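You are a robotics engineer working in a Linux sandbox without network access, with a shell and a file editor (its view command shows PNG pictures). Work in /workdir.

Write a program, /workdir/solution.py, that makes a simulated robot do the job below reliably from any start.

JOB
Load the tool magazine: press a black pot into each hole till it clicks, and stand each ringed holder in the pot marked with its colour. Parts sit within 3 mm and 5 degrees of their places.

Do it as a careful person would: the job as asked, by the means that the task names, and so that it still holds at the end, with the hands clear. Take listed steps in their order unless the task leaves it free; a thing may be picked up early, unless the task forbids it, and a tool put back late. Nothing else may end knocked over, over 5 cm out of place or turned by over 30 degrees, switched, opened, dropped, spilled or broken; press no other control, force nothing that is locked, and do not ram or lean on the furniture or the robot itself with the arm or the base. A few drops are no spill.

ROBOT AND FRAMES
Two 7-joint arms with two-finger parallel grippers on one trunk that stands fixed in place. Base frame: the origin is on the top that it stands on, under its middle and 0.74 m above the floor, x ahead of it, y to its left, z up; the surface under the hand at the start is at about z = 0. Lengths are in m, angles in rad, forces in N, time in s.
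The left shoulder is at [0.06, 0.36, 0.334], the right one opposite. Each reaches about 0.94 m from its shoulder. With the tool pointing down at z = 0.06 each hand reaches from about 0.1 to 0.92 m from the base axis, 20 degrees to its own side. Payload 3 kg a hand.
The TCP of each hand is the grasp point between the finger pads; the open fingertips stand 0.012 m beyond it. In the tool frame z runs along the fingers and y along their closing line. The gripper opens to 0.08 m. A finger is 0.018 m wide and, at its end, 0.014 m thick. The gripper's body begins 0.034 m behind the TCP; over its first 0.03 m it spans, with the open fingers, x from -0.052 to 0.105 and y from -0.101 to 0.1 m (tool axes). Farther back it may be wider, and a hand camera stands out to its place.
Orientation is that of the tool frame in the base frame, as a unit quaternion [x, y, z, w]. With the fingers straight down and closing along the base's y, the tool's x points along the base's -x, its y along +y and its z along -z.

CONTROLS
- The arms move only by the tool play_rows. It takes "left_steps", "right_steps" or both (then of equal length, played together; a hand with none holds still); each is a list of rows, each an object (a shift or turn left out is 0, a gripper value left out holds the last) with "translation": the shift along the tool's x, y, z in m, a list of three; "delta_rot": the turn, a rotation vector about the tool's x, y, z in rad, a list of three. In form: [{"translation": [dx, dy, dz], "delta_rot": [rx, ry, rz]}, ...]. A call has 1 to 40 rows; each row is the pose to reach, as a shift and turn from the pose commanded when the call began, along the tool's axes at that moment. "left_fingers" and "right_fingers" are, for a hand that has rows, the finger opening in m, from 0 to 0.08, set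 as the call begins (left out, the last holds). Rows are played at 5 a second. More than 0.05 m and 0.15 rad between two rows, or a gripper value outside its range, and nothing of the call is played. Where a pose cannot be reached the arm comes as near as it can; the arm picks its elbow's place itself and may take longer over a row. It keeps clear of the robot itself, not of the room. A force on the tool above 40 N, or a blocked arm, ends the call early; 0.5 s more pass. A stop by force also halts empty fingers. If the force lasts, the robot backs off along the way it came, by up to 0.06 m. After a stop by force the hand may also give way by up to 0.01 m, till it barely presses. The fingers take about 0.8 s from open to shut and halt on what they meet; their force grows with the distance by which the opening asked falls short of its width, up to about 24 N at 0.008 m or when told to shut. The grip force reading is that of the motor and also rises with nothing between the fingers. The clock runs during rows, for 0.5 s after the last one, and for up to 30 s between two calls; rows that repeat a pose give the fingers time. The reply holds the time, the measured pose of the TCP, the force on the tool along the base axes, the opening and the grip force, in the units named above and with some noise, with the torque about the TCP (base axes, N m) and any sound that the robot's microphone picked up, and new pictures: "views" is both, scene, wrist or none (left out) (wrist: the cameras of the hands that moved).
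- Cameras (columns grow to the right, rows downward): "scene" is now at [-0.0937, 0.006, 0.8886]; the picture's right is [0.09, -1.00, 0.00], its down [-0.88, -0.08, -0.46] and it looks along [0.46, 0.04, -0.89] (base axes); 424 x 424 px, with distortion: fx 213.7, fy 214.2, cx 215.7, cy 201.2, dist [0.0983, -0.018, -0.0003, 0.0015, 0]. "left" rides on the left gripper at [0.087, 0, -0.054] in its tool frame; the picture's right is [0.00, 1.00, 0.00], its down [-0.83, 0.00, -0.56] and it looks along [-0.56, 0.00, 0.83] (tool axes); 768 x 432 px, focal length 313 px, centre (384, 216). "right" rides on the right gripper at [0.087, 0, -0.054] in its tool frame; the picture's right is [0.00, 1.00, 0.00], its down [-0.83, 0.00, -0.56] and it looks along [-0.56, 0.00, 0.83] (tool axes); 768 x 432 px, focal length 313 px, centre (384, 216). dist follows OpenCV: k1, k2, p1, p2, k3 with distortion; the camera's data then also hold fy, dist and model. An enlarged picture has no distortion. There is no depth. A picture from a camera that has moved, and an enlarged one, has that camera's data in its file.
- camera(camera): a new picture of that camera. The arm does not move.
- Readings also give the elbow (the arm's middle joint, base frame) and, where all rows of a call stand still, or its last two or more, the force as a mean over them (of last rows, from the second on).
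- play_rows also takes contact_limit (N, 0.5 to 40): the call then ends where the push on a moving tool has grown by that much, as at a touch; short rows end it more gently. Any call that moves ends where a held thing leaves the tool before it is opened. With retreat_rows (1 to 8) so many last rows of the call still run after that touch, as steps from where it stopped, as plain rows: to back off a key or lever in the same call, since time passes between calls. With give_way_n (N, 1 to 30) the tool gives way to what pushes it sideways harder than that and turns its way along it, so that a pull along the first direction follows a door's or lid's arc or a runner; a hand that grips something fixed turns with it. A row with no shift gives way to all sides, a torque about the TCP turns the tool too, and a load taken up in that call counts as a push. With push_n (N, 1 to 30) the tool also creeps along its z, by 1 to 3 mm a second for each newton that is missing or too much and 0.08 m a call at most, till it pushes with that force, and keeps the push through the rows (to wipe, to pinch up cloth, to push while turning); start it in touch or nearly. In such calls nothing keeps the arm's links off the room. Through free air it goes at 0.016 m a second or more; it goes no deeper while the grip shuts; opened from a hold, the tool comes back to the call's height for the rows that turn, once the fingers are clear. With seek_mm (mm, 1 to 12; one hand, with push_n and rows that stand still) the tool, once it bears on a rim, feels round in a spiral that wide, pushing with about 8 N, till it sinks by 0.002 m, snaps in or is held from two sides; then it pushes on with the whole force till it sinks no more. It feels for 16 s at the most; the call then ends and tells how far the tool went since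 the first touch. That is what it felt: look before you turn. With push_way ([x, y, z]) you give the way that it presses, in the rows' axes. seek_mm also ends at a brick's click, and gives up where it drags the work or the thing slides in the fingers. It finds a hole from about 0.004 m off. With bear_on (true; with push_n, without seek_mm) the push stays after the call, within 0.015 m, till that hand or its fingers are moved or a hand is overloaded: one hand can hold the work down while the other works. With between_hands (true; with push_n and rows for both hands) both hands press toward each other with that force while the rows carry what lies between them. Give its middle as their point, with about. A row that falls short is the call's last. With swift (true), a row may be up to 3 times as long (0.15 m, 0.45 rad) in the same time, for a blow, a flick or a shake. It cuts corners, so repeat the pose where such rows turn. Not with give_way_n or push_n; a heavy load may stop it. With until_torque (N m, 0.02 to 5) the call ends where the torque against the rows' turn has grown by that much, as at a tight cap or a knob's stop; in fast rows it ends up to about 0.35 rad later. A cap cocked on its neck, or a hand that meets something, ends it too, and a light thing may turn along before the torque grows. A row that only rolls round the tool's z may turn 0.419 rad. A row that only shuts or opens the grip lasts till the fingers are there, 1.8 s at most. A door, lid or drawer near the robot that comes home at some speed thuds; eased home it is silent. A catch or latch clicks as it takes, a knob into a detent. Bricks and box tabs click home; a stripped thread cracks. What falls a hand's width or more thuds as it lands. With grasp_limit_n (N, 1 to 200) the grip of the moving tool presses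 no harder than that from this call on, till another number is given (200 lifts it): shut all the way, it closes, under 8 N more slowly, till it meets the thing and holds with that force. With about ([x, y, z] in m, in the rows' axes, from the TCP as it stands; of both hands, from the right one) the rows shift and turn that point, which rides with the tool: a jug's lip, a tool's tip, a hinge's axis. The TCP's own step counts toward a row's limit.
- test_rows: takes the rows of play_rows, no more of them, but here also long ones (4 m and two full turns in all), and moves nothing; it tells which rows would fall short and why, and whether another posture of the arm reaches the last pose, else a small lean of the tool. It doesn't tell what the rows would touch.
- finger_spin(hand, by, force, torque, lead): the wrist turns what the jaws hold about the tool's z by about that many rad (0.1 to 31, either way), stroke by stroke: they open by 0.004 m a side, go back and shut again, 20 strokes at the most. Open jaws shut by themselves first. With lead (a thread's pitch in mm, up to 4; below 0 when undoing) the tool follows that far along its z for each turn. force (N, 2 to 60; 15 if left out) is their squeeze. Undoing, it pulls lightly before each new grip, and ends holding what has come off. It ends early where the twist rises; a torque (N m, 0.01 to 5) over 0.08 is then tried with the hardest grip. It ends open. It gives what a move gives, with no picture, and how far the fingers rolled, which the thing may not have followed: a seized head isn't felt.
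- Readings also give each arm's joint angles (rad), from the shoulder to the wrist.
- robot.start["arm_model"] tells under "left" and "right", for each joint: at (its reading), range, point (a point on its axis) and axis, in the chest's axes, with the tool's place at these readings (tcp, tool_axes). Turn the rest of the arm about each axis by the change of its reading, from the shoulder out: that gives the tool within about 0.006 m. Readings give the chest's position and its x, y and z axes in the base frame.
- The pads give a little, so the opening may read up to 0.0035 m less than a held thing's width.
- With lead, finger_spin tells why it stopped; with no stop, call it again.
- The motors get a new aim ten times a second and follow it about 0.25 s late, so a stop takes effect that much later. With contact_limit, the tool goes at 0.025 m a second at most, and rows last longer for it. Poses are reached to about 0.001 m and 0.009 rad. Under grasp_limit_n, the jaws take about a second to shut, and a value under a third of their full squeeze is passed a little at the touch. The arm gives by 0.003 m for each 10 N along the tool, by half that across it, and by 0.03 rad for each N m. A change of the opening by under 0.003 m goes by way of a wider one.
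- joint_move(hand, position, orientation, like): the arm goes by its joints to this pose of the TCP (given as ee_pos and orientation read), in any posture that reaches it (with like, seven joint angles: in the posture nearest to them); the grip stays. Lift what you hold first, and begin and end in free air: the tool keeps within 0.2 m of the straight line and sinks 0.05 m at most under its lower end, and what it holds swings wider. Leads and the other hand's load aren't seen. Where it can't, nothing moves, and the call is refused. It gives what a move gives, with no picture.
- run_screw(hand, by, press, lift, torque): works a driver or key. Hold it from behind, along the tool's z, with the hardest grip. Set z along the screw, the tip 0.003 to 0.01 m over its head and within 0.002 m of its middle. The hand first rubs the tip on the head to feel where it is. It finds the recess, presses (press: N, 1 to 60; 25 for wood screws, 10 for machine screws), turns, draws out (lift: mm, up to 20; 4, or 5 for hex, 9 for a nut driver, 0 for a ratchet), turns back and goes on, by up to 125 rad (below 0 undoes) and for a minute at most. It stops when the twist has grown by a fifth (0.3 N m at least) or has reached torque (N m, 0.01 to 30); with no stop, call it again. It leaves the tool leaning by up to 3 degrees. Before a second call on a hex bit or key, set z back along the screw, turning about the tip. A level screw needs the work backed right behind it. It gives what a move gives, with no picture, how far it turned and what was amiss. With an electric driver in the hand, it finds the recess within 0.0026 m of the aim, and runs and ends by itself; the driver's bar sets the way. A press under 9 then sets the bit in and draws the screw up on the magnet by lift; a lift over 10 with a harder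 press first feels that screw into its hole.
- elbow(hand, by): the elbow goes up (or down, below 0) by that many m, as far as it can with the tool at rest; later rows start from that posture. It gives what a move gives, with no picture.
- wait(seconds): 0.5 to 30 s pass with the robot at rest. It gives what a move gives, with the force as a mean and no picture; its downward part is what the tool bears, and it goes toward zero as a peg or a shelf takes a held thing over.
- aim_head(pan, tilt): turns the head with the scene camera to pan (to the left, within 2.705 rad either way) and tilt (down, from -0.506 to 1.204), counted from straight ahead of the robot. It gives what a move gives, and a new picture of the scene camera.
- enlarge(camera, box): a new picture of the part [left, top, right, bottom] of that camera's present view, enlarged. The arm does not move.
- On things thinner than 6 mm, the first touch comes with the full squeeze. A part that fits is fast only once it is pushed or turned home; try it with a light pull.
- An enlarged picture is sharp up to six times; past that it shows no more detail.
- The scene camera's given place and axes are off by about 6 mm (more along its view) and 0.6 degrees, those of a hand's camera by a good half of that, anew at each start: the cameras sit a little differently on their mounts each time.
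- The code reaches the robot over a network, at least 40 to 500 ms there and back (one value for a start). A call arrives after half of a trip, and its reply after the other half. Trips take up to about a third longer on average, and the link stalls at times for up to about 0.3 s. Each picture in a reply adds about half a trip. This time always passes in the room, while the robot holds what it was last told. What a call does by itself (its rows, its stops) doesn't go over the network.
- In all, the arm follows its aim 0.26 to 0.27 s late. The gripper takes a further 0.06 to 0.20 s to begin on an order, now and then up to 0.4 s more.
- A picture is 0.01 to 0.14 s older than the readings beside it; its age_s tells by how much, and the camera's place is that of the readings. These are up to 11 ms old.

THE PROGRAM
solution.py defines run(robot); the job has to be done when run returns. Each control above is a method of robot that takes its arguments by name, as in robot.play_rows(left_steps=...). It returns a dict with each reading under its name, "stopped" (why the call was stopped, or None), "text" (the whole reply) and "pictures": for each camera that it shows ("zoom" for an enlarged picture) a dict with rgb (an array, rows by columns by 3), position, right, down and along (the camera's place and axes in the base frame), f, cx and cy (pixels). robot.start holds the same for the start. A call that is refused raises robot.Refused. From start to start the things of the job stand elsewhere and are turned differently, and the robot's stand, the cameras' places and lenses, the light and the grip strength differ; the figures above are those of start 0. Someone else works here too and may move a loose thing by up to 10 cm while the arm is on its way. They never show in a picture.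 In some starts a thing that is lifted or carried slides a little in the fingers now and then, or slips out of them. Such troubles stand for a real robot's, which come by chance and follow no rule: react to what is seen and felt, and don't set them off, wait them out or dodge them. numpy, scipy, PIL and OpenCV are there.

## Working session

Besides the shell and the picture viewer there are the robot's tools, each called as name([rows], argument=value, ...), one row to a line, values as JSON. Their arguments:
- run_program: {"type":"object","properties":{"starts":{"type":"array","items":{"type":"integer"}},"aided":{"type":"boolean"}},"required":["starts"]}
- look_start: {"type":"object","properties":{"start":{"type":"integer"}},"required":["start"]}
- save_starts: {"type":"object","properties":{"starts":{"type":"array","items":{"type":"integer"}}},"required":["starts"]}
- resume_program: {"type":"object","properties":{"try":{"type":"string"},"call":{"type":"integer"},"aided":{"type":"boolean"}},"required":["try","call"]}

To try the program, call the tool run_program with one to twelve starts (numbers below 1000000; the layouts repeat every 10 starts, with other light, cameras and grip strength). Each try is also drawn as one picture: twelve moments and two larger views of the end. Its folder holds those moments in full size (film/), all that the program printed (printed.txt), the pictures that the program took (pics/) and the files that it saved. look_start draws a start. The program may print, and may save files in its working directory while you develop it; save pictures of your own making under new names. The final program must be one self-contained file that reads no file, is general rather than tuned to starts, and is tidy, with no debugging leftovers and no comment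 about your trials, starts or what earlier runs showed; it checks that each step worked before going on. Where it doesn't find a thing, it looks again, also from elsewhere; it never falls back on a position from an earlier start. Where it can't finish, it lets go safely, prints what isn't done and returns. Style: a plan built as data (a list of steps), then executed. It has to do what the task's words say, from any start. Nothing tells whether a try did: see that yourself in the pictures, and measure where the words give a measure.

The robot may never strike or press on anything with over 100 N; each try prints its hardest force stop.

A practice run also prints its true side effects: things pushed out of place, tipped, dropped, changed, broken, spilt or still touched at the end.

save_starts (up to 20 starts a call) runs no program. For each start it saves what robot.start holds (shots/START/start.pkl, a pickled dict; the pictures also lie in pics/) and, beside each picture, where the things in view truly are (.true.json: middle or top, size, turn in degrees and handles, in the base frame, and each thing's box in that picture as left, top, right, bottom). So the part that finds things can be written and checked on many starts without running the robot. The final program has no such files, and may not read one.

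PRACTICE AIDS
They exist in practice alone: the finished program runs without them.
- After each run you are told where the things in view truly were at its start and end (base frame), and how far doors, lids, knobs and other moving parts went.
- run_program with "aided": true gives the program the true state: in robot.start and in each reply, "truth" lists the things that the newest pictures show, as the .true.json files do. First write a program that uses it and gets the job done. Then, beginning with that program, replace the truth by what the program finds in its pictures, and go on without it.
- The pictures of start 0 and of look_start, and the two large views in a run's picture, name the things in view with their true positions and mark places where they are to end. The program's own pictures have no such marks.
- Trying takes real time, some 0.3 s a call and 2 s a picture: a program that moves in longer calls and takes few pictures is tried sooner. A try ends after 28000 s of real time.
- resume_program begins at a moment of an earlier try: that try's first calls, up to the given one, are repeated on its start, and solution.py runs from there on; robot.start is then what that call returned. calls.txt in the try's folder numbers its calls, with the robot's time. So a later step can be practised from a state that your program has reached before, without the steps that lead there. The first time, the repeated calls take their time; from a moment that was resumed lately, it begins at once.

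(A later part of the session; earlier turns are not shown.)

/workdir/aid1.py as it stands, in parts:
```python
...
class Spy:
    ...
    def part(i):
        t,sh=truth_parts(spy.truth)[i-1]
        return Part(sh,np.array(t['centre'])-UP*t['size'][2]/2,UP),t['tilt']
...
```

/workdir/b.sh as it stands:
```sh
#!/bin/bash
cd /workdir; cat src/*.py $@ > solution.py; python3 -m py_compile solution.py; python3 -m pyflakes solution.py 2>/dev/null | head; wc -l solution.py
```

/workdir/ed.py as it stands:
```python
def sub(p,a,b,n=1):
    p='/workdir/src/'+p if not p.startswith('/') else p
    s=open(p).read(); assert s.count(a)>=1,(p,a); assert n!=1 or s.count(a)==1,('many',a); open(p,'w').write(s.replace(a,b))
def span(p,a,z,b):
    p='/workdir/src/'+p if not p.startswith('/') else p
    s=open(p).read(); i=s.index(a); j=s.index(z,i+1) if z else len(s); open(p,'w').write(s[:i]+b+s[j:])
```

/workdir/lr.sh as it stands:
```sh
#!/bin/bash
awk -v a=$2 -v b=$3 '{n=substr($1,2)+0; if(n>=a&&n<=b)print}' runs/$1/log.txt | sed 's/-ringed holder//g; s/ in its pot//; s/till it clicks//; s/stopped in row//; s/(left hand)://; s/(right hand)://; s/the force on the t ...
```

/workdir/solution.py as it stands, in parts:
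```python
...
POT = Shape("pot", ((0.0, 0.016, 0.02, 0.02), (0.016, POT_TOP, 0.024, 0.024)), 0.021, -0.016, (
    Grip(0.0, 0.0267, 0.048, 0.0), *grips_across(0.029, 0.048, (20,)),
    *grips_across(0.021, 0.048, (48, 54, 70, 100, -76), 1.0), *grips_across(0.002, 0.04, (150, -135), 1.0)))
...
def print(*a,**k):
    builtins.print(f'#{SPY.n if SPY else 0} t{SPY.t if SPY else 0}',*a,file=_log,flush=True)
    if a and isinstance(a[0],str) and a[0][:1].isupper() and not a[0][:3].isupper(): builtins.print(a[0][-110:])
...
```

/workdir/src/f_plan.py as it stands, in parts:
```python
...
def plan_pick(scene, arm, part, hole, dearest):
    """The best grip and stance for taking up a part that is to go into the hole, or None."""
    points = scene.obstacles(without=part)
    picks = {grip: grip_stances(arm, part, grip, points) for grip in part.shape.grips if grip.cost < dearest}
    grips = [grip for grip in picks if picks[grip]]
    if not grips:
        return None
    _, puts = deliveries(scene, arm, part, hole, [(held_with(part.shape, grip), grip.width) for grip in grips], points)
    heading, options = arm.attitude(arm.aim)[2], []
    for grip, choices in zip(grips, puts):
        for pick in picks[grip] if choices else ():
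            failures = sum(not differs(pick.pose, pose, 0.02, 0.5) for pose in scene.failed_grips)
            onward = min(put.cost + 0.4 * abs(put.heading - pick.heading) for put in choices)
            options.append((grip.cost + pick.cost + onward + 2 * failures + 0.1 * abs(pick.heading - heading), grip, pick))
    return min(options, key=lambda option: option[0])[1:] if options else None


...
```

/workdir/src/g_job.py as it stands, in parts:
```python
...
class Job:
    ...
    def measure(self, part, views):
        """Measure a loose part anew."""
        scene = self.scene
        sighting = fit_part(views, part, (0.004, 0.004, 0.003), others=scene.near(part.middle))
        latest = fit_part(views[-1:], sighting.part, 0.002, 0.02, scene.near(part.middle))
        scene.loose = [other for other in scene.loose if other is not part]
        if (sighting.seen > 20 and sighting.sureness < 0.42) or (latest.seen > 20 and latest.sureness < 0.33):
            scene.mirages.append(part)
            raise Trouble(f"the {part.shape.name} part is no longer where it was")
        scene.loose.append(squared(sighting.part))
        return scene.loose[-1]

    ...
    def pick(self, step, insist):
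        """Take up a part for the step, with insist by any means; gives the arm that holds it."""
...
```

```bash
cd /workdir && ./lr.sh 020_start62 446 460; echo; ./lr.sh 020_start63 246 254;./lr.sh 020_start63 282 292; echo; ./lr.sh 020_start69 306 314;  ./lr.sh 020_start69 340 358; grep -h MOVED runs/020_start6[05]/log.txt
```

```text
#447 t724.1 load [-27.5 -0.9 29.2] [ 0.748 -0.004 -0.664] [0.7] op 0.0396 err [ 1. -0.4 -1.3] tilt 0.4/0
#449 t727.8 load [-27.8 -0.5 29.2] [ 0.75 -0.005 -0.661] [0.64] op 0.0397 err [ 0.5 0.6 -0.4] tilt 0.3/0
#450 t729.0 lined 2 [0.518 0.197 0.034] tcp [0.5179 0.1999 0.0741] off [ 0.5 0.3 34.2] q [-0.15 0.35 0.27 2.34 1.07 0.89 0.62]
#451 t731.3 None 8 changed F [0.1, 0.7, -1.4] tcp [0.5185 0.1999 0.0912]
#452 t739.2 pop 2 it sank and bears again, or is seek F [0.6, -1.0, -2.7] tcp [0.5172 0.2006 0.0734]
#453 t740.7 snap 4 changed F [0.1, 0.1, -3.2] tcp [0.5176 0.2004 0.0735]
#456 t744.1 measure [0.5179 0.1957 0.0319] [0.81, 0.81] err [ 0.9 -0.3 -2.6] tilt 0.0/0

#246 t461.0 load [ 1.5 -0.8 83.5] [-0.005 -0. -1. ] [0.54] op 0.0189 err [ 0.1 -1. 0.1] tilt 0.3/1
#247 t462.6 lined 6 [ 0.451 -0.001 0.034] tcp [0.4524 0.0006 0.1175] off [ 0.5 -0.4 33.5] q [ 0.24 0.27 0.49 2.28 -0.23 0.63 1.43]
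#248 t466.0 None 13 changed F [0.4, 0.0, -1.7] tcp [0.453 0.0006 0.1184]
#251 t469.3 measure [ 0.4524 -0.0001 0.0348] [0.69, 0.69] err [-0.6 0.9 0.8] tilt 0.0/0
#251 t469.3 CHOOSE white left [0.347 0.497 0.001] tilt 0 lean 48 h 0.037 head 1.4 cost 0.0
#253 t474.3 Trying again: stand the white (the white part is no longer where it was).
#284 t559.5 load [-27.8 -0.9 28.3] [ 0.746 -0.003 -0.666] [0.67] op 0.0396 err [1.3 0.6 3.3] tilt 0.4/0
#285 t561.1 lined 8 [0.585 0.023 0.034] tcp [0.584 0.0257 0.0736] off [ 0. -0.2 34.5] q [0.16 0.53 0.35 2.07 1.51 0.49 0.8 ]
#286 t564.4 pop 12 changed F [0.9, 0.3, -3.0] tcp [0.584 0.0257 0.0788]
#287 t566.1 snap 3 changed F [-0.4, -0.3, -2.0] tcp [0.5845 0.0255 0.0775]
#290 t569.8 measure [0.5857 0.0229 0.036 ] [0.64, 0.65] err [ 0.7 -0.1 2. ] tilt 0.0/0
#290 t569.8 CHOOSE orange left [0.477 0.438 0.007] tilt 0 lean 48 h 0.037 head 1.4 cost 0.5
#292 t574.4 measure [0.478 0.4383 0.0071] [0.76, 0.71] err [1. 0.3 1.1] tilt 0.0/0

#306 t634.1 load [ 0.2 -0. 67.6] [-0.002 0. -1. ] [0.47, 0.63] op 0.0171 err [-0.4 -1. 0.2] tilt 0.2/0
#307 t636.7 lined 8 [0.585 0.021 0.034] tcp [0.5844 0.0218 0.1016] off [ 0.1 0.3 34.3] q [ 0.53 0.48 0.04 1.93 -0.03 0.73 1.81]
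#308 t640.6 None 14 changed F [-0.4, 0.5, -2.1] tcp [0.5849 0.0214 0.1026]
#311 t644.3 measure [0.5851 0.0218 0.0338] [0.7, 0.7] err [ 0.1 -0.2 -0.2] tilt 0.0/0
#311 t644.3 CHOOSE green left [0.388 0.529 0. ] tilt 0 lean 48 h 0.037 head 1.4 cost 0.0
#313 t650.8 Trying again: stand the green (the green part is no longer where it was).
#340 t741.0 UPDATE missing [] 13 views 2.6s []
#340 t741.0 CHOOSE green left [0.388 0.53 0.002] tilt 0 lean 48 h 0.037 head 1.92 cost 0.0
#342 t752.4 measure [0.3878 0.5286 0.0002] [0.51, 0.48] err [-1.2 -1.4 0.2] tilt 0.0/0
#344 t755.1 measure [0.3887 0.5299 0. ] [0.51, 0.73] err [-0.3 -0.1 0. ] tilt 0.0/0
#346 t759.2 measure [0.3886 0.5301 0. ] [0.62, 0.64] err [-0.4 0.1 0. ] tilt 0.0/0
#350 t765.8 load [-27.8 0.1 28. ] [ 0.75 -0.003 -0.661] [0.8] op 0.0395 err [0.2 0.4 0.7] tilt 0.7/0
#352 t771.1 load [-27.4 -0. 28.1] [ 0.747 0.002 -0.665] [0.74] op 0.0397 err [-0.5 -0.3 0.6] tilt 0.3/1
#353 t773.3 lined 4 [0.405 0.125 0.034] tcp [0.4056 0.1279 0.0731] off [ 0.4 0.2 33.8] q [0.44 0.11 0.01 2.69 1.87 0.68 0.44]
#354 t777.0 None 13 changed F [1.1, 0.6, -4.3] tcp [0.4056 0.1284 0.0737]
#357 t781.1 Trying again: stand the green (the green part is no longer where it was).
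#42 t101.0 MOVED magazine pot [0.495, -0.172, 0.018] [0.497, -0.169, 0.018] 0 tcp [ 0.498 -0.17   0.039]
#79 t135.6 MOVED magazine pot [0.362, -0.149, 0.013] [0.365, -0.15, 0.013] 1 tcp [ 0.36  -0.147  0.037]
#99 t166.4 MOVED magazine pot [0.35, -0.249, 0.013] [0.349, -0.252, 0.013] 0 tcp [ 0.352 -0.247  0.035]
```

```bash
cd /workdir; cat t36.py | head -30; cat dv.py | head -50; ls runs/020_start69/031*.png runs/020_start69/035*.png runs/020_start63/025*.png
```

```text
exec(open('dv.py').read())
ims=[]
for R,n,c in eval(sys.argv[1]):
    v=hv(f'runs/{R}/{n:04d}.png'); p=min(v.loose,key=lambda p:norm(p.middle-c)); s=fit_part([v],p,(.004,.004,.003))
    ims+=[draw(v,p,300,txt=str(n)),draw(v,s.part,300,txt=f'{s.sureness:.2f} {s.seen}')]
sheet(ims,4)
import glob,pickle,time,sys,os,json
exec(''.join(open(f).read() for f in sorted(glob.glob('/workdir/src/*.py'))))
np.set_printoptions(suppress=True,linewidth=200)
def loadv(f,cam):
    d=pickle.load(open(f[:-4]+'.pkl','rb')); d['rgb']=cv2.imread(f[:-4]+'.png')[...,::-1]
    v=View(d,cam,Pose(*d['pose']),d['opening']); v.d=d; v.name=os.path.basename(f)[:-4]; return v
def calib(run,say=False):
    out={}
    for side in('left','right'):
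        cam=Camera(); vs=[v for v in (loadv(f,cam) for f in sorted(glob.glob(run+'/*_cal.png'))) if v.d['side']==side]
        t=time.time(); ms=[spot_magazine(v) for v in vs]
        learn_paints(vs,ms)
        vs+=[v for v in (loadv(f,cam) for f in sorted(glob.glob(run+'/*_survey.png'))) if v.d['side']==side]
        m,a,n=fit_magazine(vs,ms[0],calibrate=True)
        if say: print(run,side,(m.centre*1000).round(1),np.degrees(m.heading).round(2),vs[0].d['truth'][0]['centre'],a,n,(cam.mount*1000).round(1),round(time.time()-t,2))
        out[side]=(cam,m)
    return out
def ccalib(run):
    f=run+'/calib.pk'
    if not os.path.exists(f):
        C=calib(run); pickle.dump({s:(c.mount,(c.paints,c.dim_white),tuple(m)) for s,(c,m) in C.items()},open(f,'wb'))
    out={}
    for s,(a,b,m) in pickle.load(open(f,'rb')).items():
        c=Camera(); c.mount,(c.paints,c.dim_white)=a,b; out[s]=(c,Magazine(*m))
    return out
def views_of(run,pat):
    C=ccalib(run); out=[]
    for f in sorted(glob.glob(f'{run}/*{pat}*.png')):
        if not os.path.exists(f[:-4]+'.pkl'): continue
        side=pickle.load(open(f[:-4]+'.pkl','rb'))['side']; v=loadv(f,C[side][0]); v.mag=C[side][1]; v.side=side; out.append(v)
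    return out
def tparts(truth):
    out=[]
    for t in truth[1:]:
        sh=POT if 'pot' in t['name'] else HOLDERS[t['name'].split('-')[0]]
        out.append((Part(sh,np.array(t['centre'])-UP*t['size'][2]/2,UP),t))
    return out
def draw(v,part,size=200,reach=0.0015,txt=''):
    c=v.project(part.point(0.013 if part.shape is POT else 0.055)); r=v.scale(part.middle)*(0.04 if part.shape is POT else 0.07); k=size/(2*r)
    im=cv2.warpAffine(v.rgb[...,::-1].astype(np.uint8),np.array([[k,0,size/2-k*c[0]],[0,k,size/2-k*c[1]]]),(size,size),flags=cv2.INTER_CUBIC)
    if part.shape is POT: im=(255*(im/255.)**0.6).astype(np.uint8)
    local,tg,kinds=outline(part,v); P=v.project(part.foot+local@turn(swing(UP,part.axis)).T)
    for p,kd in zip(P,kinds):
        a=(p-c)*k+size/2; cv2.circle(im,tuple(np.round(a).astype(int)),1,[(0,255,0),(255,255,0),(0,0,255),(255,0,255)][kd],-1)
    cv2.putText(im,txt,(2,12),0,0.4,(0,255,255),1)
    return im
def sheet(ims,cols,f='v/m1.png'):
    ims=ims+[ims[0]*0]*(-len(ims)%cols); cv2.imwrite(f,np.vstack([np.hstack(ims[i:i+cols]) for i in range(0,len(ims),cols)]))

def hv(f):
runs/020_start63/0251.png
runs/020_start63/0253.png
runs/020_start63/0256.png
runs/020_start63/0258.png
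runs/020_start69/0311.png
runs/020_start69/0313.png
runs/020_start69/0316.png
runs/020_start69/0318.png
runs/020_start69/0350.png
runs/020_start69/0352.png
runs/020_start69/0357.png
```

```bash
cd /workdir && python3 t36.py "[('020_start69',313,(.388,.529,.043)),('020_start69',342,(.388,.529,.043)),('020_start69',357,(.405,.125,.08)),('020_start63',253,(.347,.497,.043))]"
```

```text
(no output)
```

View /workdir/v/m1.png

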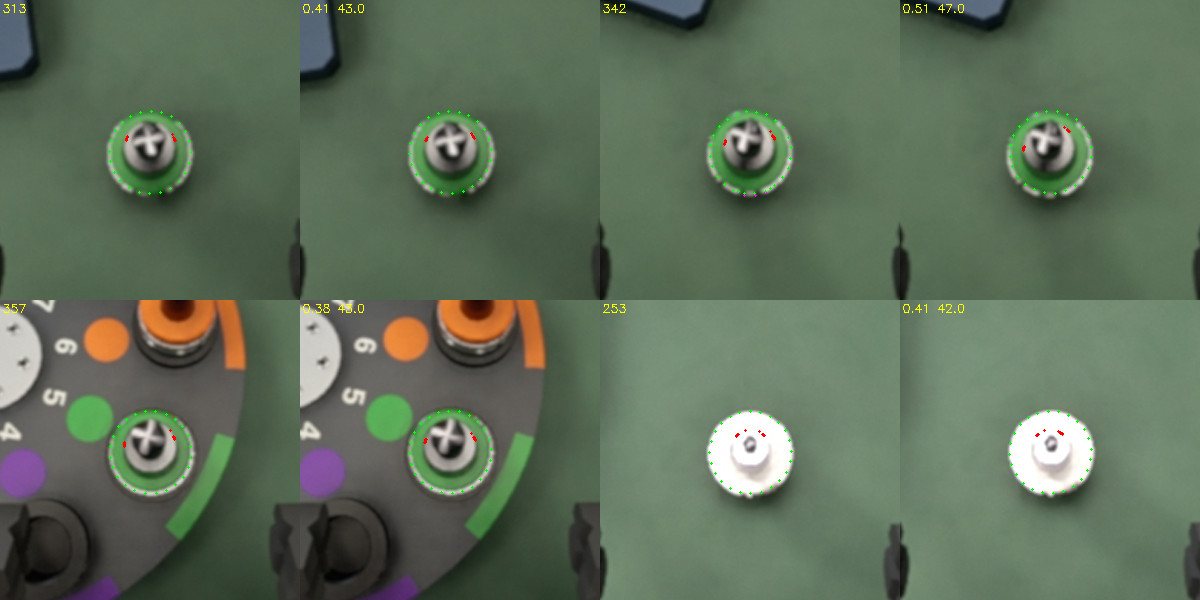

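```bash
cd /workdir && cat > p.py <<'E'
from ed import *
sub('g_job.py','''        if (sighting.seen > 20 and sighting.sureness < 0.42) or (latest.seen > 20 and latest.sureness < 0.33):
''','''        well_seen = sighting.seen > (20 if part.shape is POT else 60)
        if (well_seen and sighting.sureness < 0.42) or (latest.seen > 20 and latest.sureness < 0.33):
''')
sub('f_plan.py','''            options.append((grip.cost + pick.cost + onward + 2 * failures + 0.1 * abs(pick.heading - heading), grip, pick))
''','''            cost = grip.cost + pick.cost + onward + 2 * failures + 0.1 * abs(pick.heading - heading)
            options.append((cost, grip, pick))
''')
E
python3 p.py; ./b.sh; awk 'length>120' solution.py | wc -l; grep -nE "truth|open\(|pickle" solution.py; cp solution.py final_v1.py
```

```text
1834 solution.py
0
```

run_program(starts=[100,101,102,103,104,105,106,107,108,109])

```text
start 100: the program ran to its end; ended at 689 s after 406 calls; force stops 0; side effects: none; picture: runs/021_start100/film.png
truly, at the start (base frame, m): tool magazine middle [0.431, 0.031, 0.025], turned 92.0 degrees; red-ringed holder middle [0.344, 0.319, 0.057], turned 37.0 degrees; teal-ringed holder middle [0.358, 0.49, 0.057], turned -139.0 degrees; yellow-ringed holder middle [0.658, 0.415, 0.053], turned 133.0 degrees; purple-ringed holder middle [0.629, 0.496, 0.064], turned 95.0 degrees; green-ringed holder middle [0.634, 0.25, 0.058], turned 92.0 degrees; orange-ringed holder middle [0.354, 0.218, 0.056], turned 102.0 degrees; blue-ringed holder middle [0.563, 0.32, 0.064], turned 90.0 degrees; pink-ringed holder middle [0.624, 0.329, 0.053], turned -95.0 degrees; white-ringed holder middle [0.203, 0.351, 0.05], turned 16.0 degrees; magazine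 pot middle [0.628, -0.317, 0.013], turned 88.0 degrees; magazine pot middle [0.563, -0.24, 0.018], turned 90.0 degrees; magazine pot middle [0.425, -0.421, 0.013], turned -29.0 degrees; magazine pot middle [0.328, -0.164, 0.013], turned 170.0 degrees; magazine pot middle [0.495, -0.24, 0.018], turned 90.0 degrees; magazine pot middle [0.495, -0.172, 0.018], turned 90.0 degrees
truly, at the end (base frame, m): tool magazine middle [0.431, 0.031, 0.025], turned 92.0 degrees; red-ringed holder middle [0.536, 0.035, 0.091], turned 46.0 degrees; teal-ringed holder middle [0.509, 0.101, 0.091], turned -140.0 degrees; yellow-ringed holder middle [0.445, 0.135, 0.087], turned 133.0 degrees; purple-ringed holder middle [0.375, 0.12, 0.098], turned 95.0 degrees; green-ringed holder middle [0.331, 0.064, 0.092], turned 92.0 degrees; orange-ringed holder middle [0.333, -0.008, 0.09], turned 103.0 degrees; blue-ringed holder middle [0.381, -0.062, 0.092], turned 91.0 degrees; pink-ringed holder middle [0.453, -0.072, 0.085], turned -95.0 degrees; white-ringed holder middle [0.514, -0.034, 0.084], turned -34.0 degrees; magazine pot middle [0.453, -0.072, 0.041], turned 89.0 degrees; magazine pot middle [0.333, -0.008, 0.041], turned 80.0 degrees; magazine pot middle [0.514, -0.034, 0.041], turned -14.0 degrees; magazine pot middle [0.446, 0.135, 0.041], turned 171.0 degrees; magazine pot middle [0.331, 0.064, 0.041], turned 81.0 degrees; magazine pot middle [0.536, 0.035, 0.041], turned 90.0 degrees
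Trying again: press a pot into the green hole till it clicks (the pot part slipped from the fingers).
The magazine is loaded.

start 101: the program ran to its end; ended at 634 s after 376 calls; force stops 0; side effects: none; picture: runs/021_start101/film.png
truly, at the start (base frame, m): tool magazine middle [0.505, 0.09, 0.025], turned 90.0 degrees; red-ringed holder middle [0.681, 0.368, 0.057], turned 138.0 degrees; teal-ringed holder middle [0.694, 0.036, 0.057], turned 155.0 degrees; yellow-ringed holder middle [0.477, 0.37, 0.059], turned 90.0 degrees; purple-ringed holder middle [0.418, 0.288, 0.064], turned 12.0 degrees; green-ringed holder middle [0.39, 0.365, 0.058], turned 111.0 degrees; orange-ringed holder middle [0.477, 0.438, 0.062], turned 90.0 degrees; blue-ringed holder middle [0.373, 0.435, 0.058], turned 109.0 degrees; pink-ringed holder middle [0.688, 0.222, 0.051], turned -130.0 degrees; white-ringed holder middle [0.639, 0.551, 0.05], turned 165.0 degrees; magazine pot middle [0.688, -0.223, 0.013], turned -152.0 degrees; magazine pot middle [0.714, -0.11, 0.013], turned -151.0 degrees; magazine pot middle [0.613, -0.122, 0.018], turned 90.0 degrees; magazine pot middle [0.624, -0.384, 0.013], turned 50.0 degrees; magazine pot middle [0.328, -0.261, 0.013], turned -107.0 degrees; magazine pot middle [0.495, -0.384, 0.013], turned -170.0 degrees
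truly, at the end (base frame, m): tool magazine middle [0.505, 0.09, 0.025], turned 90.0 degrees; red-ringed holder middle [0.61, 0.09, 0.091], turned 135.0 degrees; teal-ringed holder middle [0.585, 0.158, 0.091], turned 145.0 degrees; yellow-ringed holder middle [0.523, 0.194, 0.087], turned 89.0 degrees; purple-ringed holder middle [0.452, 0.181, 0.098], turned 12.0 degrees; green-ringed holder middle [0.407, 0.126, 0.092], turned 110.0 degrees; orange-ringed holder middle [0.406, 0.054, 0.09], turned 90.0 degrees; blue-ringed holder middle [0.452, -0.001, 0.092], turned 88.0 degrees; pink-ringed holder middle [0.523, -0.013, 0.085], turned -130.0 degrees; white-ringed holder middle [0.586, 0.023, 0.084], turned 161.0 degrees; magazine pot middle [0.453, -0.001, 0.041], turned -152.0 degrees; magazine pot middle [0.585, 0.158, 0.041], turned -155.0 degrees; magazine pot middle [0.61, 0.09, 0.041], turned 90.0 degrees; magazine pot middle [0.585, 0.023, 0.041], turned 49.0 degrees; magazine pot middle [0.406, 0.054, 0.041], turned -107.0 degrees; magazine pot middle [0.523, -0.013, 0.041], turned -169.0 degrees
The magazine is loaded.

start 102: the program ran to its end; ended at 807 s after 416 calls; force stops 0; side effects: none; picture: runs/021_start102/film.png
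truly, at the start (base frame, m): tool magazine middle [0.495, 0.094, 0.025], turned 88.0 degrees; red-ringed holder middle [0.623, 0.557, 0.057], turned 175.0 degrees; teal-ringed holder middle [0.692, 0.287, 0.057], turned -36.0 degrees; yellow-ringed holder middle [0.338, 0.412, 0.053], turned 140.0 degrees; purple-ringed holder middle [0.556, 0.524, 0.064], turned -25.0 degrees; green-ringed holder middle [0.684, 0.206, 0.058], turned 11.0 degrees; orange-ringed holder middle [0.477, 0.438, 0.062], turned 90.0 degrees; blue-ringed holder middle [0.697, 0.415, 0.058], turned -22.0 degrees; pink-ringed holder middle [0.448, 0.529, 0.051], turned -176.0 degrees; white-ringed holder middle [0.361, 0.34, 0.05], turned 42.0 degrees; magazine pot middle [0.613, -0.258, 0.018], turned 90.0 degrees; magazine pot middle [0.687, -0.149, 0.013], turned -67.0 degrees; magazine pot middle [0.613, -0.122, 0.018], turned 90.0 degrees; magazine pot middle [0.545, -0.258, 0.018], turned 90.0 degrees; magazine pot middle [0.391, -0.125, 0.013], turned -170.0 degrees; magazine pot middle [0.545, -0.122, 0.018], turned 90.0 degrees
truly, at the end (base frame, m): tool magazine middle [0.495, 0.094, 0.025], turned 88.0 degrees; red-ringed holder middle [0.6, 0.09, 0.091], turned 175.0 degrees; teal-ringed holder middle [0.578, 0.158, 0.091], turned -37.0 degrees; yellow-ringed holder middle [0.517, 0.196, 0.087], turned 143.0 degrees; purple-ringed holder middle [0.446, 0.187, 0.098], turned -25.0 degrees; green-ringed holder middle [0.398, 0.134, 0.092], turned 11.0 degrees; orange-ringed holder middle [0.395, 0.062, 0.09], turned 21.0 degrees; blue-ringed holder middle [0.439, 0.006, 0.092], turned -23.0 degrees; pink-ringed holder middle [0.509, -0.01, 0.085], turned -176.0 degrees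; white-ringed holder middle [0.572, 0.024, 0.084], turned 72.0 degrees; magazine pot middle [0.509, -0.01, 0.041], turned 90.0 degrees; magazine pot middle [0.439, 0.005, 0.041], turned -67.0 degrees; magazine pot middle [0.6, 0.09, 0.041], turned 90.0 degrees; magazine pot middle [0.395, 0.062, 0.041], turned 89.0 degrees; magazine pot middle [0.446, 0.187, 0.041], turned -170.0 degrees; magazine pot middle [0.578, 0.158, 0.041], turned 90.0 degrees
Trying again: stand the orange-ringed holder in its pot (the orange part slipped from the fingers).
The magazine is loaded.

start 103: the program ran to its end; ended at 734 s after 473 calls; force stops 0; side effects: none; picture: runs/021_start103/film.png
truly, at the start (base frame, m): tool magazine middle [0.505, 0.09, 0.025], turned 90.0 degrees; red-ringed holder middle [0.601, 0.585, 0.02], turned 177.0 degrees; teal-ringed holder middle [0.683, 0.214, 0.057], turned -95.0 degrees; yellow-ringed holder middle [0.286, 0.358, 0.053], turned 76.0 degrees; purple-ringed holder middle [0.693, 0.462, 0.064], turned -147.0 degrees; green-ringed holder middle [0.695, 0.141, 0.058], turned 178.0 degrees; orange-ringed holder middle [0.477, 0.438, 0.062], turned 90.0 degrees; blue-ringed holder middle [0.69, 0.388, 0.058], turned -30.0 degrees; pink-ringed holder middle [0.372, 0.267, 0.051], turned 90.0 degrees; white-ringed holder middle [0.347, 0.497, 0.05], turned 177.0 degrees; magazine pot middle [0.509, -0.359, 0.013], turned 97.0 degrees; magazine pot middle [0.613, -0.19, 0.018], turned 90.0 degrees; magazine pot middle [0.698, -0.064, 0.013], turned -119.0 degrees; magazine pot middle [0.545, -0.258, 0.018], turned 90.0 degrees; magazine pot middle [0.372, -0.125, 0.013], turned -84.0 degrees; magazine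 pot middle [0.649, -0.344, 0.013], turned -165.0 degrees
truly, at the end (base frame, m): tool magazine middle [0.505, 0.09, 0.025], turned 90.0 degrees; red-ringed holder middle [0.61, 0.09, 0.091], turned -11.0 degrees; teal-ringed holder middle [0.585, 0.157, 0.091], turned -95.0 degrees; yellow-ringed holder middle [0.523, 0.193, 0.087], turned 76.0 degrees; purple-ringed holder middle [0.453, 0.181, 0.098], turned -147.0 degrees; green-ringed holder middle [0.406, 0.126, 0.092], turned 176.0 degrees; orange-ringed holder middle [0.406, 0.054, 0.09], turned 91.0 degrees; blue-ringed holder middle [0.453, -0.001, 0.092], turned -30.0 degrees; pink-ringed holder middle [0.523, -0.013, 0.085], turned 90.0 degrees; white-ringed holder middle [0.585, 0.023, 0.084], turned 178.0 degrees; magazine pot middle [0.523, -0.013, 0.041], turned 97.0 degrees; magazine pot middle [0.406, 0.054, 0.041], turned 90.0 degrees; magazine pot middle [0.61, 0.09, 0.041], turned -119.0 degrees; magazine pot middle [0.453, -0.001, 0.041], turned 90.0 degrees; magazine pot middle [0.523, 0.194, 0.041], turned -89.0 degrees; magazine pot middle [0.585, 0.023, 0.041], turned -155.0 degrees
Trying again: press a pot into the red hole till it clicks (the pot part is no longer where it was).
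Trying again: press a pot into the yellow hole till it clicks (the pot part slipped from the fingers).
Trying again: press a pot into the white hole till it clicks (the pot part slipped from the fingers).
The magazine is loaded.

start 104: the program ran to its end; ended at 620 s after 373 calls; force stops 0; side effects: none; picture: runs/021_start104/film.png
truly, at the start (base frame, m): tool magazine middle [0.491, 0.09, 0.025], turned 85.0 degrees; red-ringed holder middle [0.545, 0.438, 0.063], turned 90.0 degrees; teal-ringed holder middle [0.71, 0.075, 0.057], turned 137.0 degrees; yellow-ringed holder middle [0.383, 0.424, 0.053], turned 39.0 degrees; purple-ringed holder middle [0.546, 0.537, 0.064], turned -166.0 degrees; green-ringed holder middle [0.355, 0.531, 0.058], turned 62.0 degrees; orange-ringed holder middle [0.477, 0.438, 0.062], turned 90.0 degrees; blue-ringed holder middle [0.681, 0.335, 0.058], turned 79.0 degrees; pink-ringed holder middle [0.352, 0.294, 0.051], turned -127.0 degrees; white-ringed holder middle [0.674, 0.502, 0.05], turned -157.0 degrees; magazine pot middle [0.562, -0.394, 0.013], turned 15.0 degrees; magazine pot middle [0.613, -0.19, 0.018], turned 90.0 degrees; magazine pot middle [0.687, -0.189, 0.013], turned -115.0 degrees; magazine pot middle [0.545, -0.258, 0.018], turned 90.0 degrees; magazine pot middle [0.649, -0.339, 0.013], turned 21.0 degrees; magazine pot middle [0.545, -0.122, 0.018], turned 90.0 degrees
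truly, at the end (base frame, m): tool magazine middle [0.491, 0.089, 0.025], turned 85.0 degrees; red-ringed holder middle [0.595, 0.08, 0.091], turned 90.0 degrees; teal-ringed holder middle [0.577, 0.149, 0.091], turned 138.0 degrees; yellow-ringed holder middle [0.519, 0.191, 0.087], turned 39.0 degrees; purple-ringed holder middle [0.447, 0.185, 0.098], turned -166.0 degrees; green-ringed holder middle [0.396, 0.135, 0.092], turned 54.0 degrees; orange-ringed holder middle [0.39, 0.063, 0.09], turned 90.0 degrees; blue-ringed holder middle [0.43, 0.004, 0.092], turned 79.0 degrees; pink-ringed holder middle [0.5, -0.015, 0.085], turned -118.0 degrees; white-ringed holder middle [0.565, 0.015, 0.084], turned -157.0 degrees; magazine pot middle [0.565, 0.015, 0.041], turned 15.0 degrees; magazine pot middle [0.519, 0.191, 0.041], turned 90.0 degrees; magazine pot middle [0.43, 0.004, 0.041], turned -115.0 degrees; magazine pot middle [0.39, 0.063, 0.041], turned 89.0 degrees; magazine pot middle [0.5, -0.015, 0.041], turned 21.0 degrees; magazine pot middle [0.596, 0.08, 0.041], turned 90.0 degrees
The magazine is loaded.

start 105: the program ran to its end; ended at 597 s after 383 calls; force stops 0; side effects: none; picture: runs/021_start105/film.png
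truly, at the start (base frame, m): tool magazine middle [0.487, 0.089, 0.025], turned 92.0 degrees; red-ringed holder middle [0.615, 0.554, 0.057], turned -90.0 degrees; teal-ringed holder middle [0.613, 0.302, 0.063], turned 90.0 degrees; yellow-ringed holder middle [0.679, 0.51, 0.053], turned 30.0 degrees; purple-ringed holder middle [0.382, 0.507, 0.064], turned 39.0 degrees; green-ringed holder middle [0.692, 0.26, 0.058], turned -125.0 degrees; orange-ringed holder middle [0.278, 0.336, 0.056], turned 61.0 degrees; blue-ringed holder middle [0.554, 0.566, 0.058], turned 101.0 degrees; pink-ringed holder middle [0.37, 0.284, 0.051], turned -62.0 degrees; white-ringed holder middle [0.688, 0.387, 0.05], turned -128.0 degrees; magazine pot middle [0.613, -0.258, 0.018], turned 90.0 degrees; magazine pot middle [0.68, -0.127, 0.013], turned -146.0 degrees; magazine pot middle [0.694, -0.207, 0.013], turned 113.0 degrees; magazine pot middle [0.703, -0.284, 0.013], turned 165.0 degrees; magazine pot middle [0.35, -0.249, 0.013], turned -82.0 degrees; magazine pot middle [0.362, -0.149, 0.013], turned -142.0 degrees
truly, at the end (base frame, m): tool magazine middle [0.487, 0.089, 0.025], turned 92.0 degrees; red-ringed holder middle [0.592, 0.092, 0.091], turned -89.0 degrees; teal-ringed holder middle [0.565, 0.159, 0.091], turned 90.0 degrees; yellow-ringed holder middle [0.501, 0.193, 0.087], turned 29.0 degrees; purple-ringed holder middle [0.432, 0.178, 0.098], turned 38.0 degrees; green-ringed holder middle [0.387, 0.121, 0.092], turned -54.0 degrees; orange-ringed holder middle [0.39, 0.049, 0.09], turned 71.0 degrees; blue-ringed holder middle [0.437, -0.004, 0.092], turned 101.0 degrees; pink-ringed holder middle [0.508, -0.014, 0.085], turned -53.0 degrees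; white-ringed holder middle [0.569, 0.024, 0.084], turned -128.0 degrees; magazine pot middle [0.387, 0.121, 0.041], turned 90.0 degrees; magazine pot middle [0.565, 0.159, 0.041], turned -145.0 degrees; magazine pot middle [0.389, 0.049, 0.041], turned 113.0 degrees; magazine pot middle [0.437, -0.004, 0.041], turned 165.0 degrees; magazine pot middle [0.431, 0.178, 0.041], turned -76.0 degrees; magazine pot middle [0.502, 0.193, 0.041], turned -142.0 degrees
Trying again: press a pot into the blue hole till it clicks (the pot part is no longer where it was).
The magazine is loaded.

start 106: the program ran to its end; ended at 798 s after 434 calls; force stops 0; side effects: none; picture: runs/021_start106/film.png
truly, at the start (base frame, m): tool magazine middle [0.495, 0.08, 0.025], turned 90.0 degrees; red-ringed holder middle [0.284, 0.365, 0.057], turned -7.0 degrees; teal-ringed holder middle [0.613, 0.302, 0.063], turned 90.0 degrees; yellow-ringed holder middle [0.351, 0.381, 0.019], turned -105.0 degrees; purple-ringed holder middle [0.691, 0.286, 0.064], turned -61.0 degrees; green-ringed holder middle [0.6, 0.503, 0.058], turned -138.0 degrees; orange-ringed holder middle [0.362, 0.339, 0.056], turned -26.0 degrees; blue-ringed holder middle [0.519, 0.525, 0.058], turned -28.0 degrees; pink-ringed holder middle [0.682, 0.145, 0.051], turned -174.0 degrees; white-ringed holder middle [0.687, 0.493, 0.05], turned -106.0 degrees; magazine pot middle [0.686, -0.163, 0.013], turned 69.0 degrees; magazine pot middle [0.613, -0.19, 0.018], turned 90.0 degrees; magazine pot middle [0.691, -0.018, 0.013], turned 90.0 degrees; magazine pot middle [0.709, -0.302, 0.013], turned 93.0 degrees; magazine pot middle [0.381, -0.25, 0.013], turned 151.0 degrees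; magazine pot middle [0.545, -0.122, 0.018], turned 90.0 degrees
truly, at the end (base frame, m): tool magazine middle [0.495, 0.08, 0.025], turned 90.0 degrees; red-ringed holder middle [0.6, 0.08, 0.091], turned 22.0 degrees; teal-ringed holder middle [0.574, 0.148, 0.091], turned 100.0 degrees; yellow-ringed holder middle [0.513, 0.184, 0.087], turned 58.0 degrees; purple-ringed holder middle [0.442, 0.171, 0.098], turned -62.0 degrees; green-ringed holder middle [0.396, 0.116, 0.092], turned -159.0 degrees; orange-ringed holder middle [0.396, 0.043, 0.09], turned -76.0 degrees; blue-ringed holder middle [0.442, -0.011, 0.092], turned -28.0 degrees; pink-ringed holder middle [0.513, -0.024, 0.085], turned -173.0 degrees; white-ringed holder middle [0.575, 0.012, 0.084], turned -106.0 degrees; magazine pot middle [0.575, 0.013, 0.041], turned 69.0 degrees; magazine pot middle [0.442, 0.171, 0.041], turned 90.0 degrees; magazine pot middle [0.6, 0.08, 0.041], turned 90.0 degrees; magazine pot middle [0.443, -0.011, 0.041], turned 83.0 degrees; magazine pot middle [0.396, 0.115, 0.041], turned 151.0 degrees; magazine pot middle [0.575, 0.148, 0.041], turned 90.0 degrees
Putting off: press a pot into the white hole till it clicks (there is no room for the hand).
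Trying again: press a pot into the white hole till it clicks (the pot part is no longer where it was).
The magazine is loaded.

start 107: the program ran to its end; ended at 758 s after 378 calls; force stops 0; side effects: none; picture: runs/021_start107/film.png
truly, at the start (base frame, m): tool magazine middle [0.502, 0.094, 0.025], turned 88.0 degrees; red-ringed holder middle [0.545, 0.37, 0.063], turned -61.0 degrees; teal-ringed holder middle [0.314, 0.406, 0.057], turned 142.0 degrees; yellow-ringed holder middle [0.594, 0.59, 0.053], turned -88.0 degrees; purple-ringed holder middle [0.688, 0.284, 0.064], turned -179.0 degrees; green-ringed holder middle [0.678, 0.349, 0.058], turned 170.0 degrees; orange-ringed holder middle [0.477, 0.438, 0.062], turned 90.0 degrees; blue-ringed holder middle [0.327, 0.512, 0.058], turned -79.0 degrees; pink-ringed holder middle [0.389, 0.317, 0.051], turned -53.0 degrees; white-ringed holder middle [0.655, 0.508, 0.05], turned -103.0 degrees; magazine pot middle [0.47, -0.373, 0.013], turned 98.0 degrees; magazine pot middle [0.575, -0.363, 0.013], turned -55.0 degrees; magazine pot middle [0.477, -0.19, 0.018], turned 87.0 degrees; magazine pot middle [0.545, -0.258, 0.018], turned 90.0 degrees; magazine pot middle [0.687, -0.191, 0.013], turned -65.0 degrees; magazine pot middle [0.705, -0.079, 0.013], turned 160.0 degrees
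truly, at the end (base frame, m): tool magazine middle [0.501, 0.094, 0.025], turned 88.0 degrees; red-ringed holder middle [0.606, 0.09, 0.091], turned -61.0 degrees; teal-ringed holder middle [0.585, 0.159, 0.091], turned 141.0 degrees; yellow-ringed holder middle [0.524, 0.197, 0.087], turned -88.0 degrees; purple-ringed holder middle [0.452, 0.187, 0.098], turned -178.0 degrees; green-ringed holder middle [0.404, 0.134, 0.092], turned 172.0 degrees; orange-ringed holder middle [0.402, 0.062, 0.09], turned 90.0 degrees; blue-ringed holder middle [0.445, 0.005, 0.092], turned -79.0 degrees; pink-ringed holder middle [0.515, -0.01, 0.085], turned -53.0 degrees; white-ringed holder middle [0.579, 0.023, 0.084], turned -103.0 degrees; magazine pot middle [0.445, 0.005, 0.041], turned 98.0 degrees; magazine pot middle [0.516, -0.01, 0.041], turned -55.0 degrees; magazine pot middle [0.524, 0.197, 0.041], turned 87.0 degrees; magazine pot middle [0.401, 0.062, 0.041], turned 89.0 degrees; magazine pot middle [0.585, 0.158, 0.041], turned -65.0 degrees; magazine pot middle [0.606, 0.09, 0.041], turned 160.0 degrees
The magazine is loaded.

start 108: the program ran to its end; ended at 919 s after 538 calls; force stops 0; side effects: none; picture: runs/021_start108/film.png
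truly, at the start (base frame, m): tool magazine middle [0.505, 0.09, 0.025], turned 90.0 degrees; red-ringed holder middle [0.545, 0.438, 0.063], turned 90.0 degrees; teal-ringed holder middle [0.465, 0.521, 0.057], turned 24.0 degrees; yellow-ringed holder middle [0.626, 0.558, 0.053], turned 9.0 degrees; purple-ringed holder middle [0.37, 0.372, 0.064], turned 63.0 degrees; green-ringed holder middle [0.69, 0.074, 0.058], turned -55.0 degrees; orange-ringed holder middle [0.556, 0.515, 0.056], turned -158.0 degrees; blue-ringed holder middle [0.347, 0.299, 0.058], turned 41.0 degrees; pink-ringed holder middle [0.477, 0.302, 0.057], turned 90.0 degrees; white-ringed holder middle [0.685, 0.283, 0.05], turned -99.0 degrees; magazine pot middle [0.583, -0.34, 0.013], turned -4.0 degrees; magazine pot middle [0.388, -0.103, 0.013], turned -170.0 degrees; magazine pot middle [0.663, -0.33, 0.013], turned -32.0 degrees; magazine pot middle [0.675, -0.13, 0.013], turned -52.0 degrees; magazine pot middle [0.545, -0.19, 0.018], turned 90.0 degrees; magazine pot middle [0.363, -0.237, 0.013], turned 69.0 degrees
truly, at the end (base frame, m): tool magazine middle [0.505, 0.09, 0.025], turned 90.0 degrees; red-ringed holder middle [0.61, 0.09, 0.091], turned 103.0 degrees; teal-ringed holder middle [0.585, 0.158, 0.091], turned 132.0 degrees; yellow-ringed holder middle [0.523, 0.193, 0.087], turned 9.0 degrees; purple-ringed holder middle [0.453, 0.181, 0.098], turned 83.0 degrees; green-ringed holder middle [0.407, 0.126, 0.092], turned -55.0 degrees; orange-ringed holder middle [0.407, 0.054, 0.09], turned 175.0 degrees; blue-ringed holder middle [0.453, -0.001, 0.092], turned -53.0 degrees; pink-ringed holder middle [0.523, -0.014, 0.085], turned 90.0 degrees; white-ringed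 holder middle [0.586, 0.022, 0.084], turned -98.0 degrees; magazine pot middle [0.452, -0.001, 0.041], turned -4.0 degrees; magazine pot middle [0.523, 0.193, 0.041], turned -170.0 degrees; magazine pot middle [0.523, -0.013, 0.041], turned -31.0 degrees; magazine pot middle [0.61, 0.09, 0.041], turned -53.0 degrees; magazine pot middle [0.453, 0.181, 0.041], turned 84.0 degrees; magazine pot middle [0.406, 0.126, 0.041], turned 69.0 degrees
Trying again: press a pot into the orange hole till it clicks (the pot part slipped from the fingers).
Trying again: stand the blue-ringed holder in its pot (the blue part slipped from the fingers).
Trying again: stand the orange-ringed holder in its pot (the orange part slipped from the fingers).
Trying again: stand the red-ringed holder in its pot (the red part slipped from the fingers).
Trying again: stand the red-ringed holder in its pot (the red part slipped from the fingers).
Trying again: stand the teal-ringed holder in its pot (the teal part slipped from the fingers).
The magazine is loaded.

start 109: the program ran to its end; ended at 745 s after 436 calls; force stops 0; side effects: none; picture: runs/021_start109/film.png
truly, at the start (base frame, m): tool magazine middle [0.505, 0.09, 0.025], turned 90.0 degrees; red-ringed holder middle [0.391, 0.312, 0.057], turned 67.0 degrees; teal-ringed holder middle [0.556, 0.539, 0.057], turned 4.0 degrees; yellow-ringed holder middle [0.642, 0.534, 0.053], turned 86.0 degrees; purple-ringed holder middle [0.696, 0.335, 0.064], turned -91.0 degrees; green-ringed holder middle [0.389, 0.53, 0.058], turned -173.0 degrees; orange-ringed holder middle [0.477, 0.438, 0.062], turned 90.0 degrees; blue-ringed holder middle [0.613, 0.37, 0.064], turned 90.0 degrees; pink-ringed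 holder middle [0.477, 0.302, 0.057], turned 90.0 degrees; white-ringed holder middle [0.331, 0.404, 0.05], turned 171.0 degrees; magazine pot middle [0.715, 0.029, 0.013], turned 156.0 degrees; magazine pot middle [0.613, -0.19, 0.018], turned 90.0 degrees; magazine pot middle [0.621, -0.36, 0.013], turned -169.0 degrees; magazine pot middle [0.691, -0.23, 0.013], turned 14.0 degrees; magazine pot middle [0.545, -0.19, 0.018], turned 90.0 degrees; magazine pot middle [0.686, -0.158, 0.013], turned 3.0 degrees
truly, at the end (base frame, m): tool magazine middle [0.505, 0.09, 0.025], turned 90.0 degrees; red-ringed holder middle [0.61, 0.09, 0.091], turned 68.0 degrees; teal-ringed holder middle [0.585, 0.158, 0.091], turned 4.0 degrees; yellow-ringed holder middle [0.523, 0.193, 0.087], turned 86.0 degrees; purple-ringed holder middle [0.452, 0.181, 0.098], turned -92.0 degrees; green-ringed holder middle [0.406, 0.126, 0.092], turned -173.0 degrees; orange-ringed holder middle [0.406, 0.054, 0.09], turned 90.0 degrees; blue-ringed holder middle [0.452, -0.001, 0.092], turned 92.0 degrees; pink-ringed holder middle [0.523, -0.014, 0.085], turned 90.0 degrees; white-ringed holder middle [0.585, 0.022, 0.084], turned -129.0 degrees; magazine pot middle [0.61, 0.09, 0.041], turned 156.0 degrees; magazine pot middle [0.406, 0.126, 0.041], turned 90.0 degrees; magazine pot middle [0.585, 0.022, 0.041], turned -169.0 degrees; magazine pot middle [0.452, -0.001, 0.041], turned 13.0 degrees; magazine pot middle [0.453, 0.181, 0.041], turned 90.0 degrees; magazine pot middle [0.406, 0.054, 0.041], turned -2.0 degrees
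Trying again: press a pot into the orange hole till it clicks (the pot part slipped from the fingers).
Trying again: press a pot into the orange hole till it clicks (the pot part is not quite where it was thought to be).
Putting off: stand the white-ringed holder in its pot (there is no room for the hand).
Putting off: stand the white-ringed holder in its pot (there is no room for the hand).
The magazine is loaded.
```

```bash
cd /workdir; cmp solution.py final_v1.py && echo same; ls runs/021_start108 runs/021_start108/film; head -c 700 runs/021_start108/calls.txt; echo; grep -c . runs/021_start108/calls.txt; for s in runs/021_start10?; do echo $s snap $(grep -c -i snap $s/calls.txt) pop $(grep -c -i pop $s/calls.txt) slips $(grep -c slipped $s/printed.txt); done
python3 - <<'E'
import numpy as np
# true end positions as reported by the run: magazine (x, y, turn), then holders red..white (x, y)
R={100:((.431,.031,92),[.536,.035,.509,.101,.445,.135,.375,.12,.331,.064,.333,-.008,.381,-.062,.453,-.072,.514,-.034]),
101:((.505,.09,90),[.61,.09,.585,.158,.523,.194,.452,.181,.407,.126,.406,.054,.452,-.001,.523,-.013,.586,.023]),
102:((.495,.094,88),[.6,.09,.578,.158,.517,.196,.446,.187,.398,.134,.395,.062,.439,.006,.509,-.01,.572,.024]),
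103:((.505,.09,90),[.61,.09,.585,.157,.523,.193,.453,.181,.406,.126,.406,.054,.453,-.001,.523,-.013,.585,.023]),
104:((.491,.089,85),[.595,.08,.577,.149,.519,.191,.447,.185,.396,.135,.39,.063,.43,.004,.5,-.015,.565,.015]),
105:((.487,.089,92),[.592,.092,.565,.159,.501,.193,.432,.178,.387,.121,.39,.049,.437,-.004,.508,-.014,.569,.024]),
106:((.495,.08,90),[.6,.08,.574,.148,.513,.184,.442,.171,.396,.116,.396,.043,.442,-.011,.513,-.024,.575,.012]),
107:((.501,.094,88),[.606,.09,.585,.159,.524,.197,.452,.187,.404,.134,.402,.062,.445,.005,.515,-.01,.579,.023]),
108:((.505,.09,90),[.61,.09,.585,.158,.523,.193,.453,.181,.407,.126,.407,.054,.453,-.001,.523,-.014,.586,.022]),
109:((.505,.09,90),[.61,.09,.585,.158,.523,.193,.452,.181,.406,.126,.406,.054,.452,-.001,.523,-.014,.585,.022])}
for s,((x,y,t),h) in R.items():
    a=np.radians(t-90)+np.arange(9)*2*np.pi/9
    print(s,'worst holder offset mm',round(1000*np.hypot(*(np.reshape(h,(9,2))-np.c_[x+.105*np.cos(a),y+.105*np.sin(a)]).T).max(),1))
E
```

```text
same
runs/021_start108:
calls.txt
film
film.png
pics
printed.txt
solution.py

runs/021_start108/film:
00_0s.png
01_44s.png
02_81s.png
03_122s.png
04_172s.png
05_216s.png
06_304s.png
07_380s.png
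08_530s.png
09_735s.png
10_815s.png
11_919s.png
1 2.7 s play_rows
2 5.0 s play_rows
3 5.2 s camera
4 7.2 s play_rows
5 7.4 s camera
6 10.7 s play_rows
7 10.8 s camera
8 13.4 s play_rows
9 13.6 s camera
10 16.0 s play_rows
11 16.1 s camera
12 19.9 s play_rows
13 20.1 s camera
14 25.2 s play_rows
15 25.4 s camera
16 29.2 s play_rows
17 29.4 s camera
18 36.8 s play_rows
19 38.5 s play_rows
20 38.7 s camera
21 40.7 s play_rows
22 40.9 s camera
23 44.1 s play_rows
24 44.2 s camera
25 46.8 s play_rows
26 47.0 s camera
27 49.6 s play_rows
28 49.8 s camera
29 53.4 s play_rows
30 53.5 s camera
31 58.9 s play_rows
32 59.0 s camera
33 62.9 s play_rows
34 63.0 s camera
35 76.3 s play_rows
36 76.6 s camera
37 78.2 s play_rows
38 78.4 s camera
39 81.4 
538
runs/021_start100 snap 0 pop 0 slips 1
runs/021_start101 snap 0 pop 0 slips 0
runs/021_start102 snap 0 pop 0 slips 1
runs/021_start103 snap 0 pop 0 slips 2
runs/021_start104 snap 0 pop 0 slips 0
runs/021_start105 snap 0 pop 0 slips 0
runs/021_start106 snap 0 pop 0 slips 0
runs/021_start107 snap 0 pop 0 slips 0
runs/021_start108 snap 0 pop 0 slips 6
runs/021_start109 snap 0 pop 0 slips 1
100 worst holder offset mm 0.8
101 worst holder offset mm 0.7
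102 worst holder offset mm 1.1
103 worst holder offset mm 0.7
104 worst holder offset mm 1.6
105 worst holder offset mm 0.9
106 worst holder offset mm 1.5
107 worst holder offset mm 1.3
108 worst holder offset mm 0.8
109 worst holder offset mm 0.7
```

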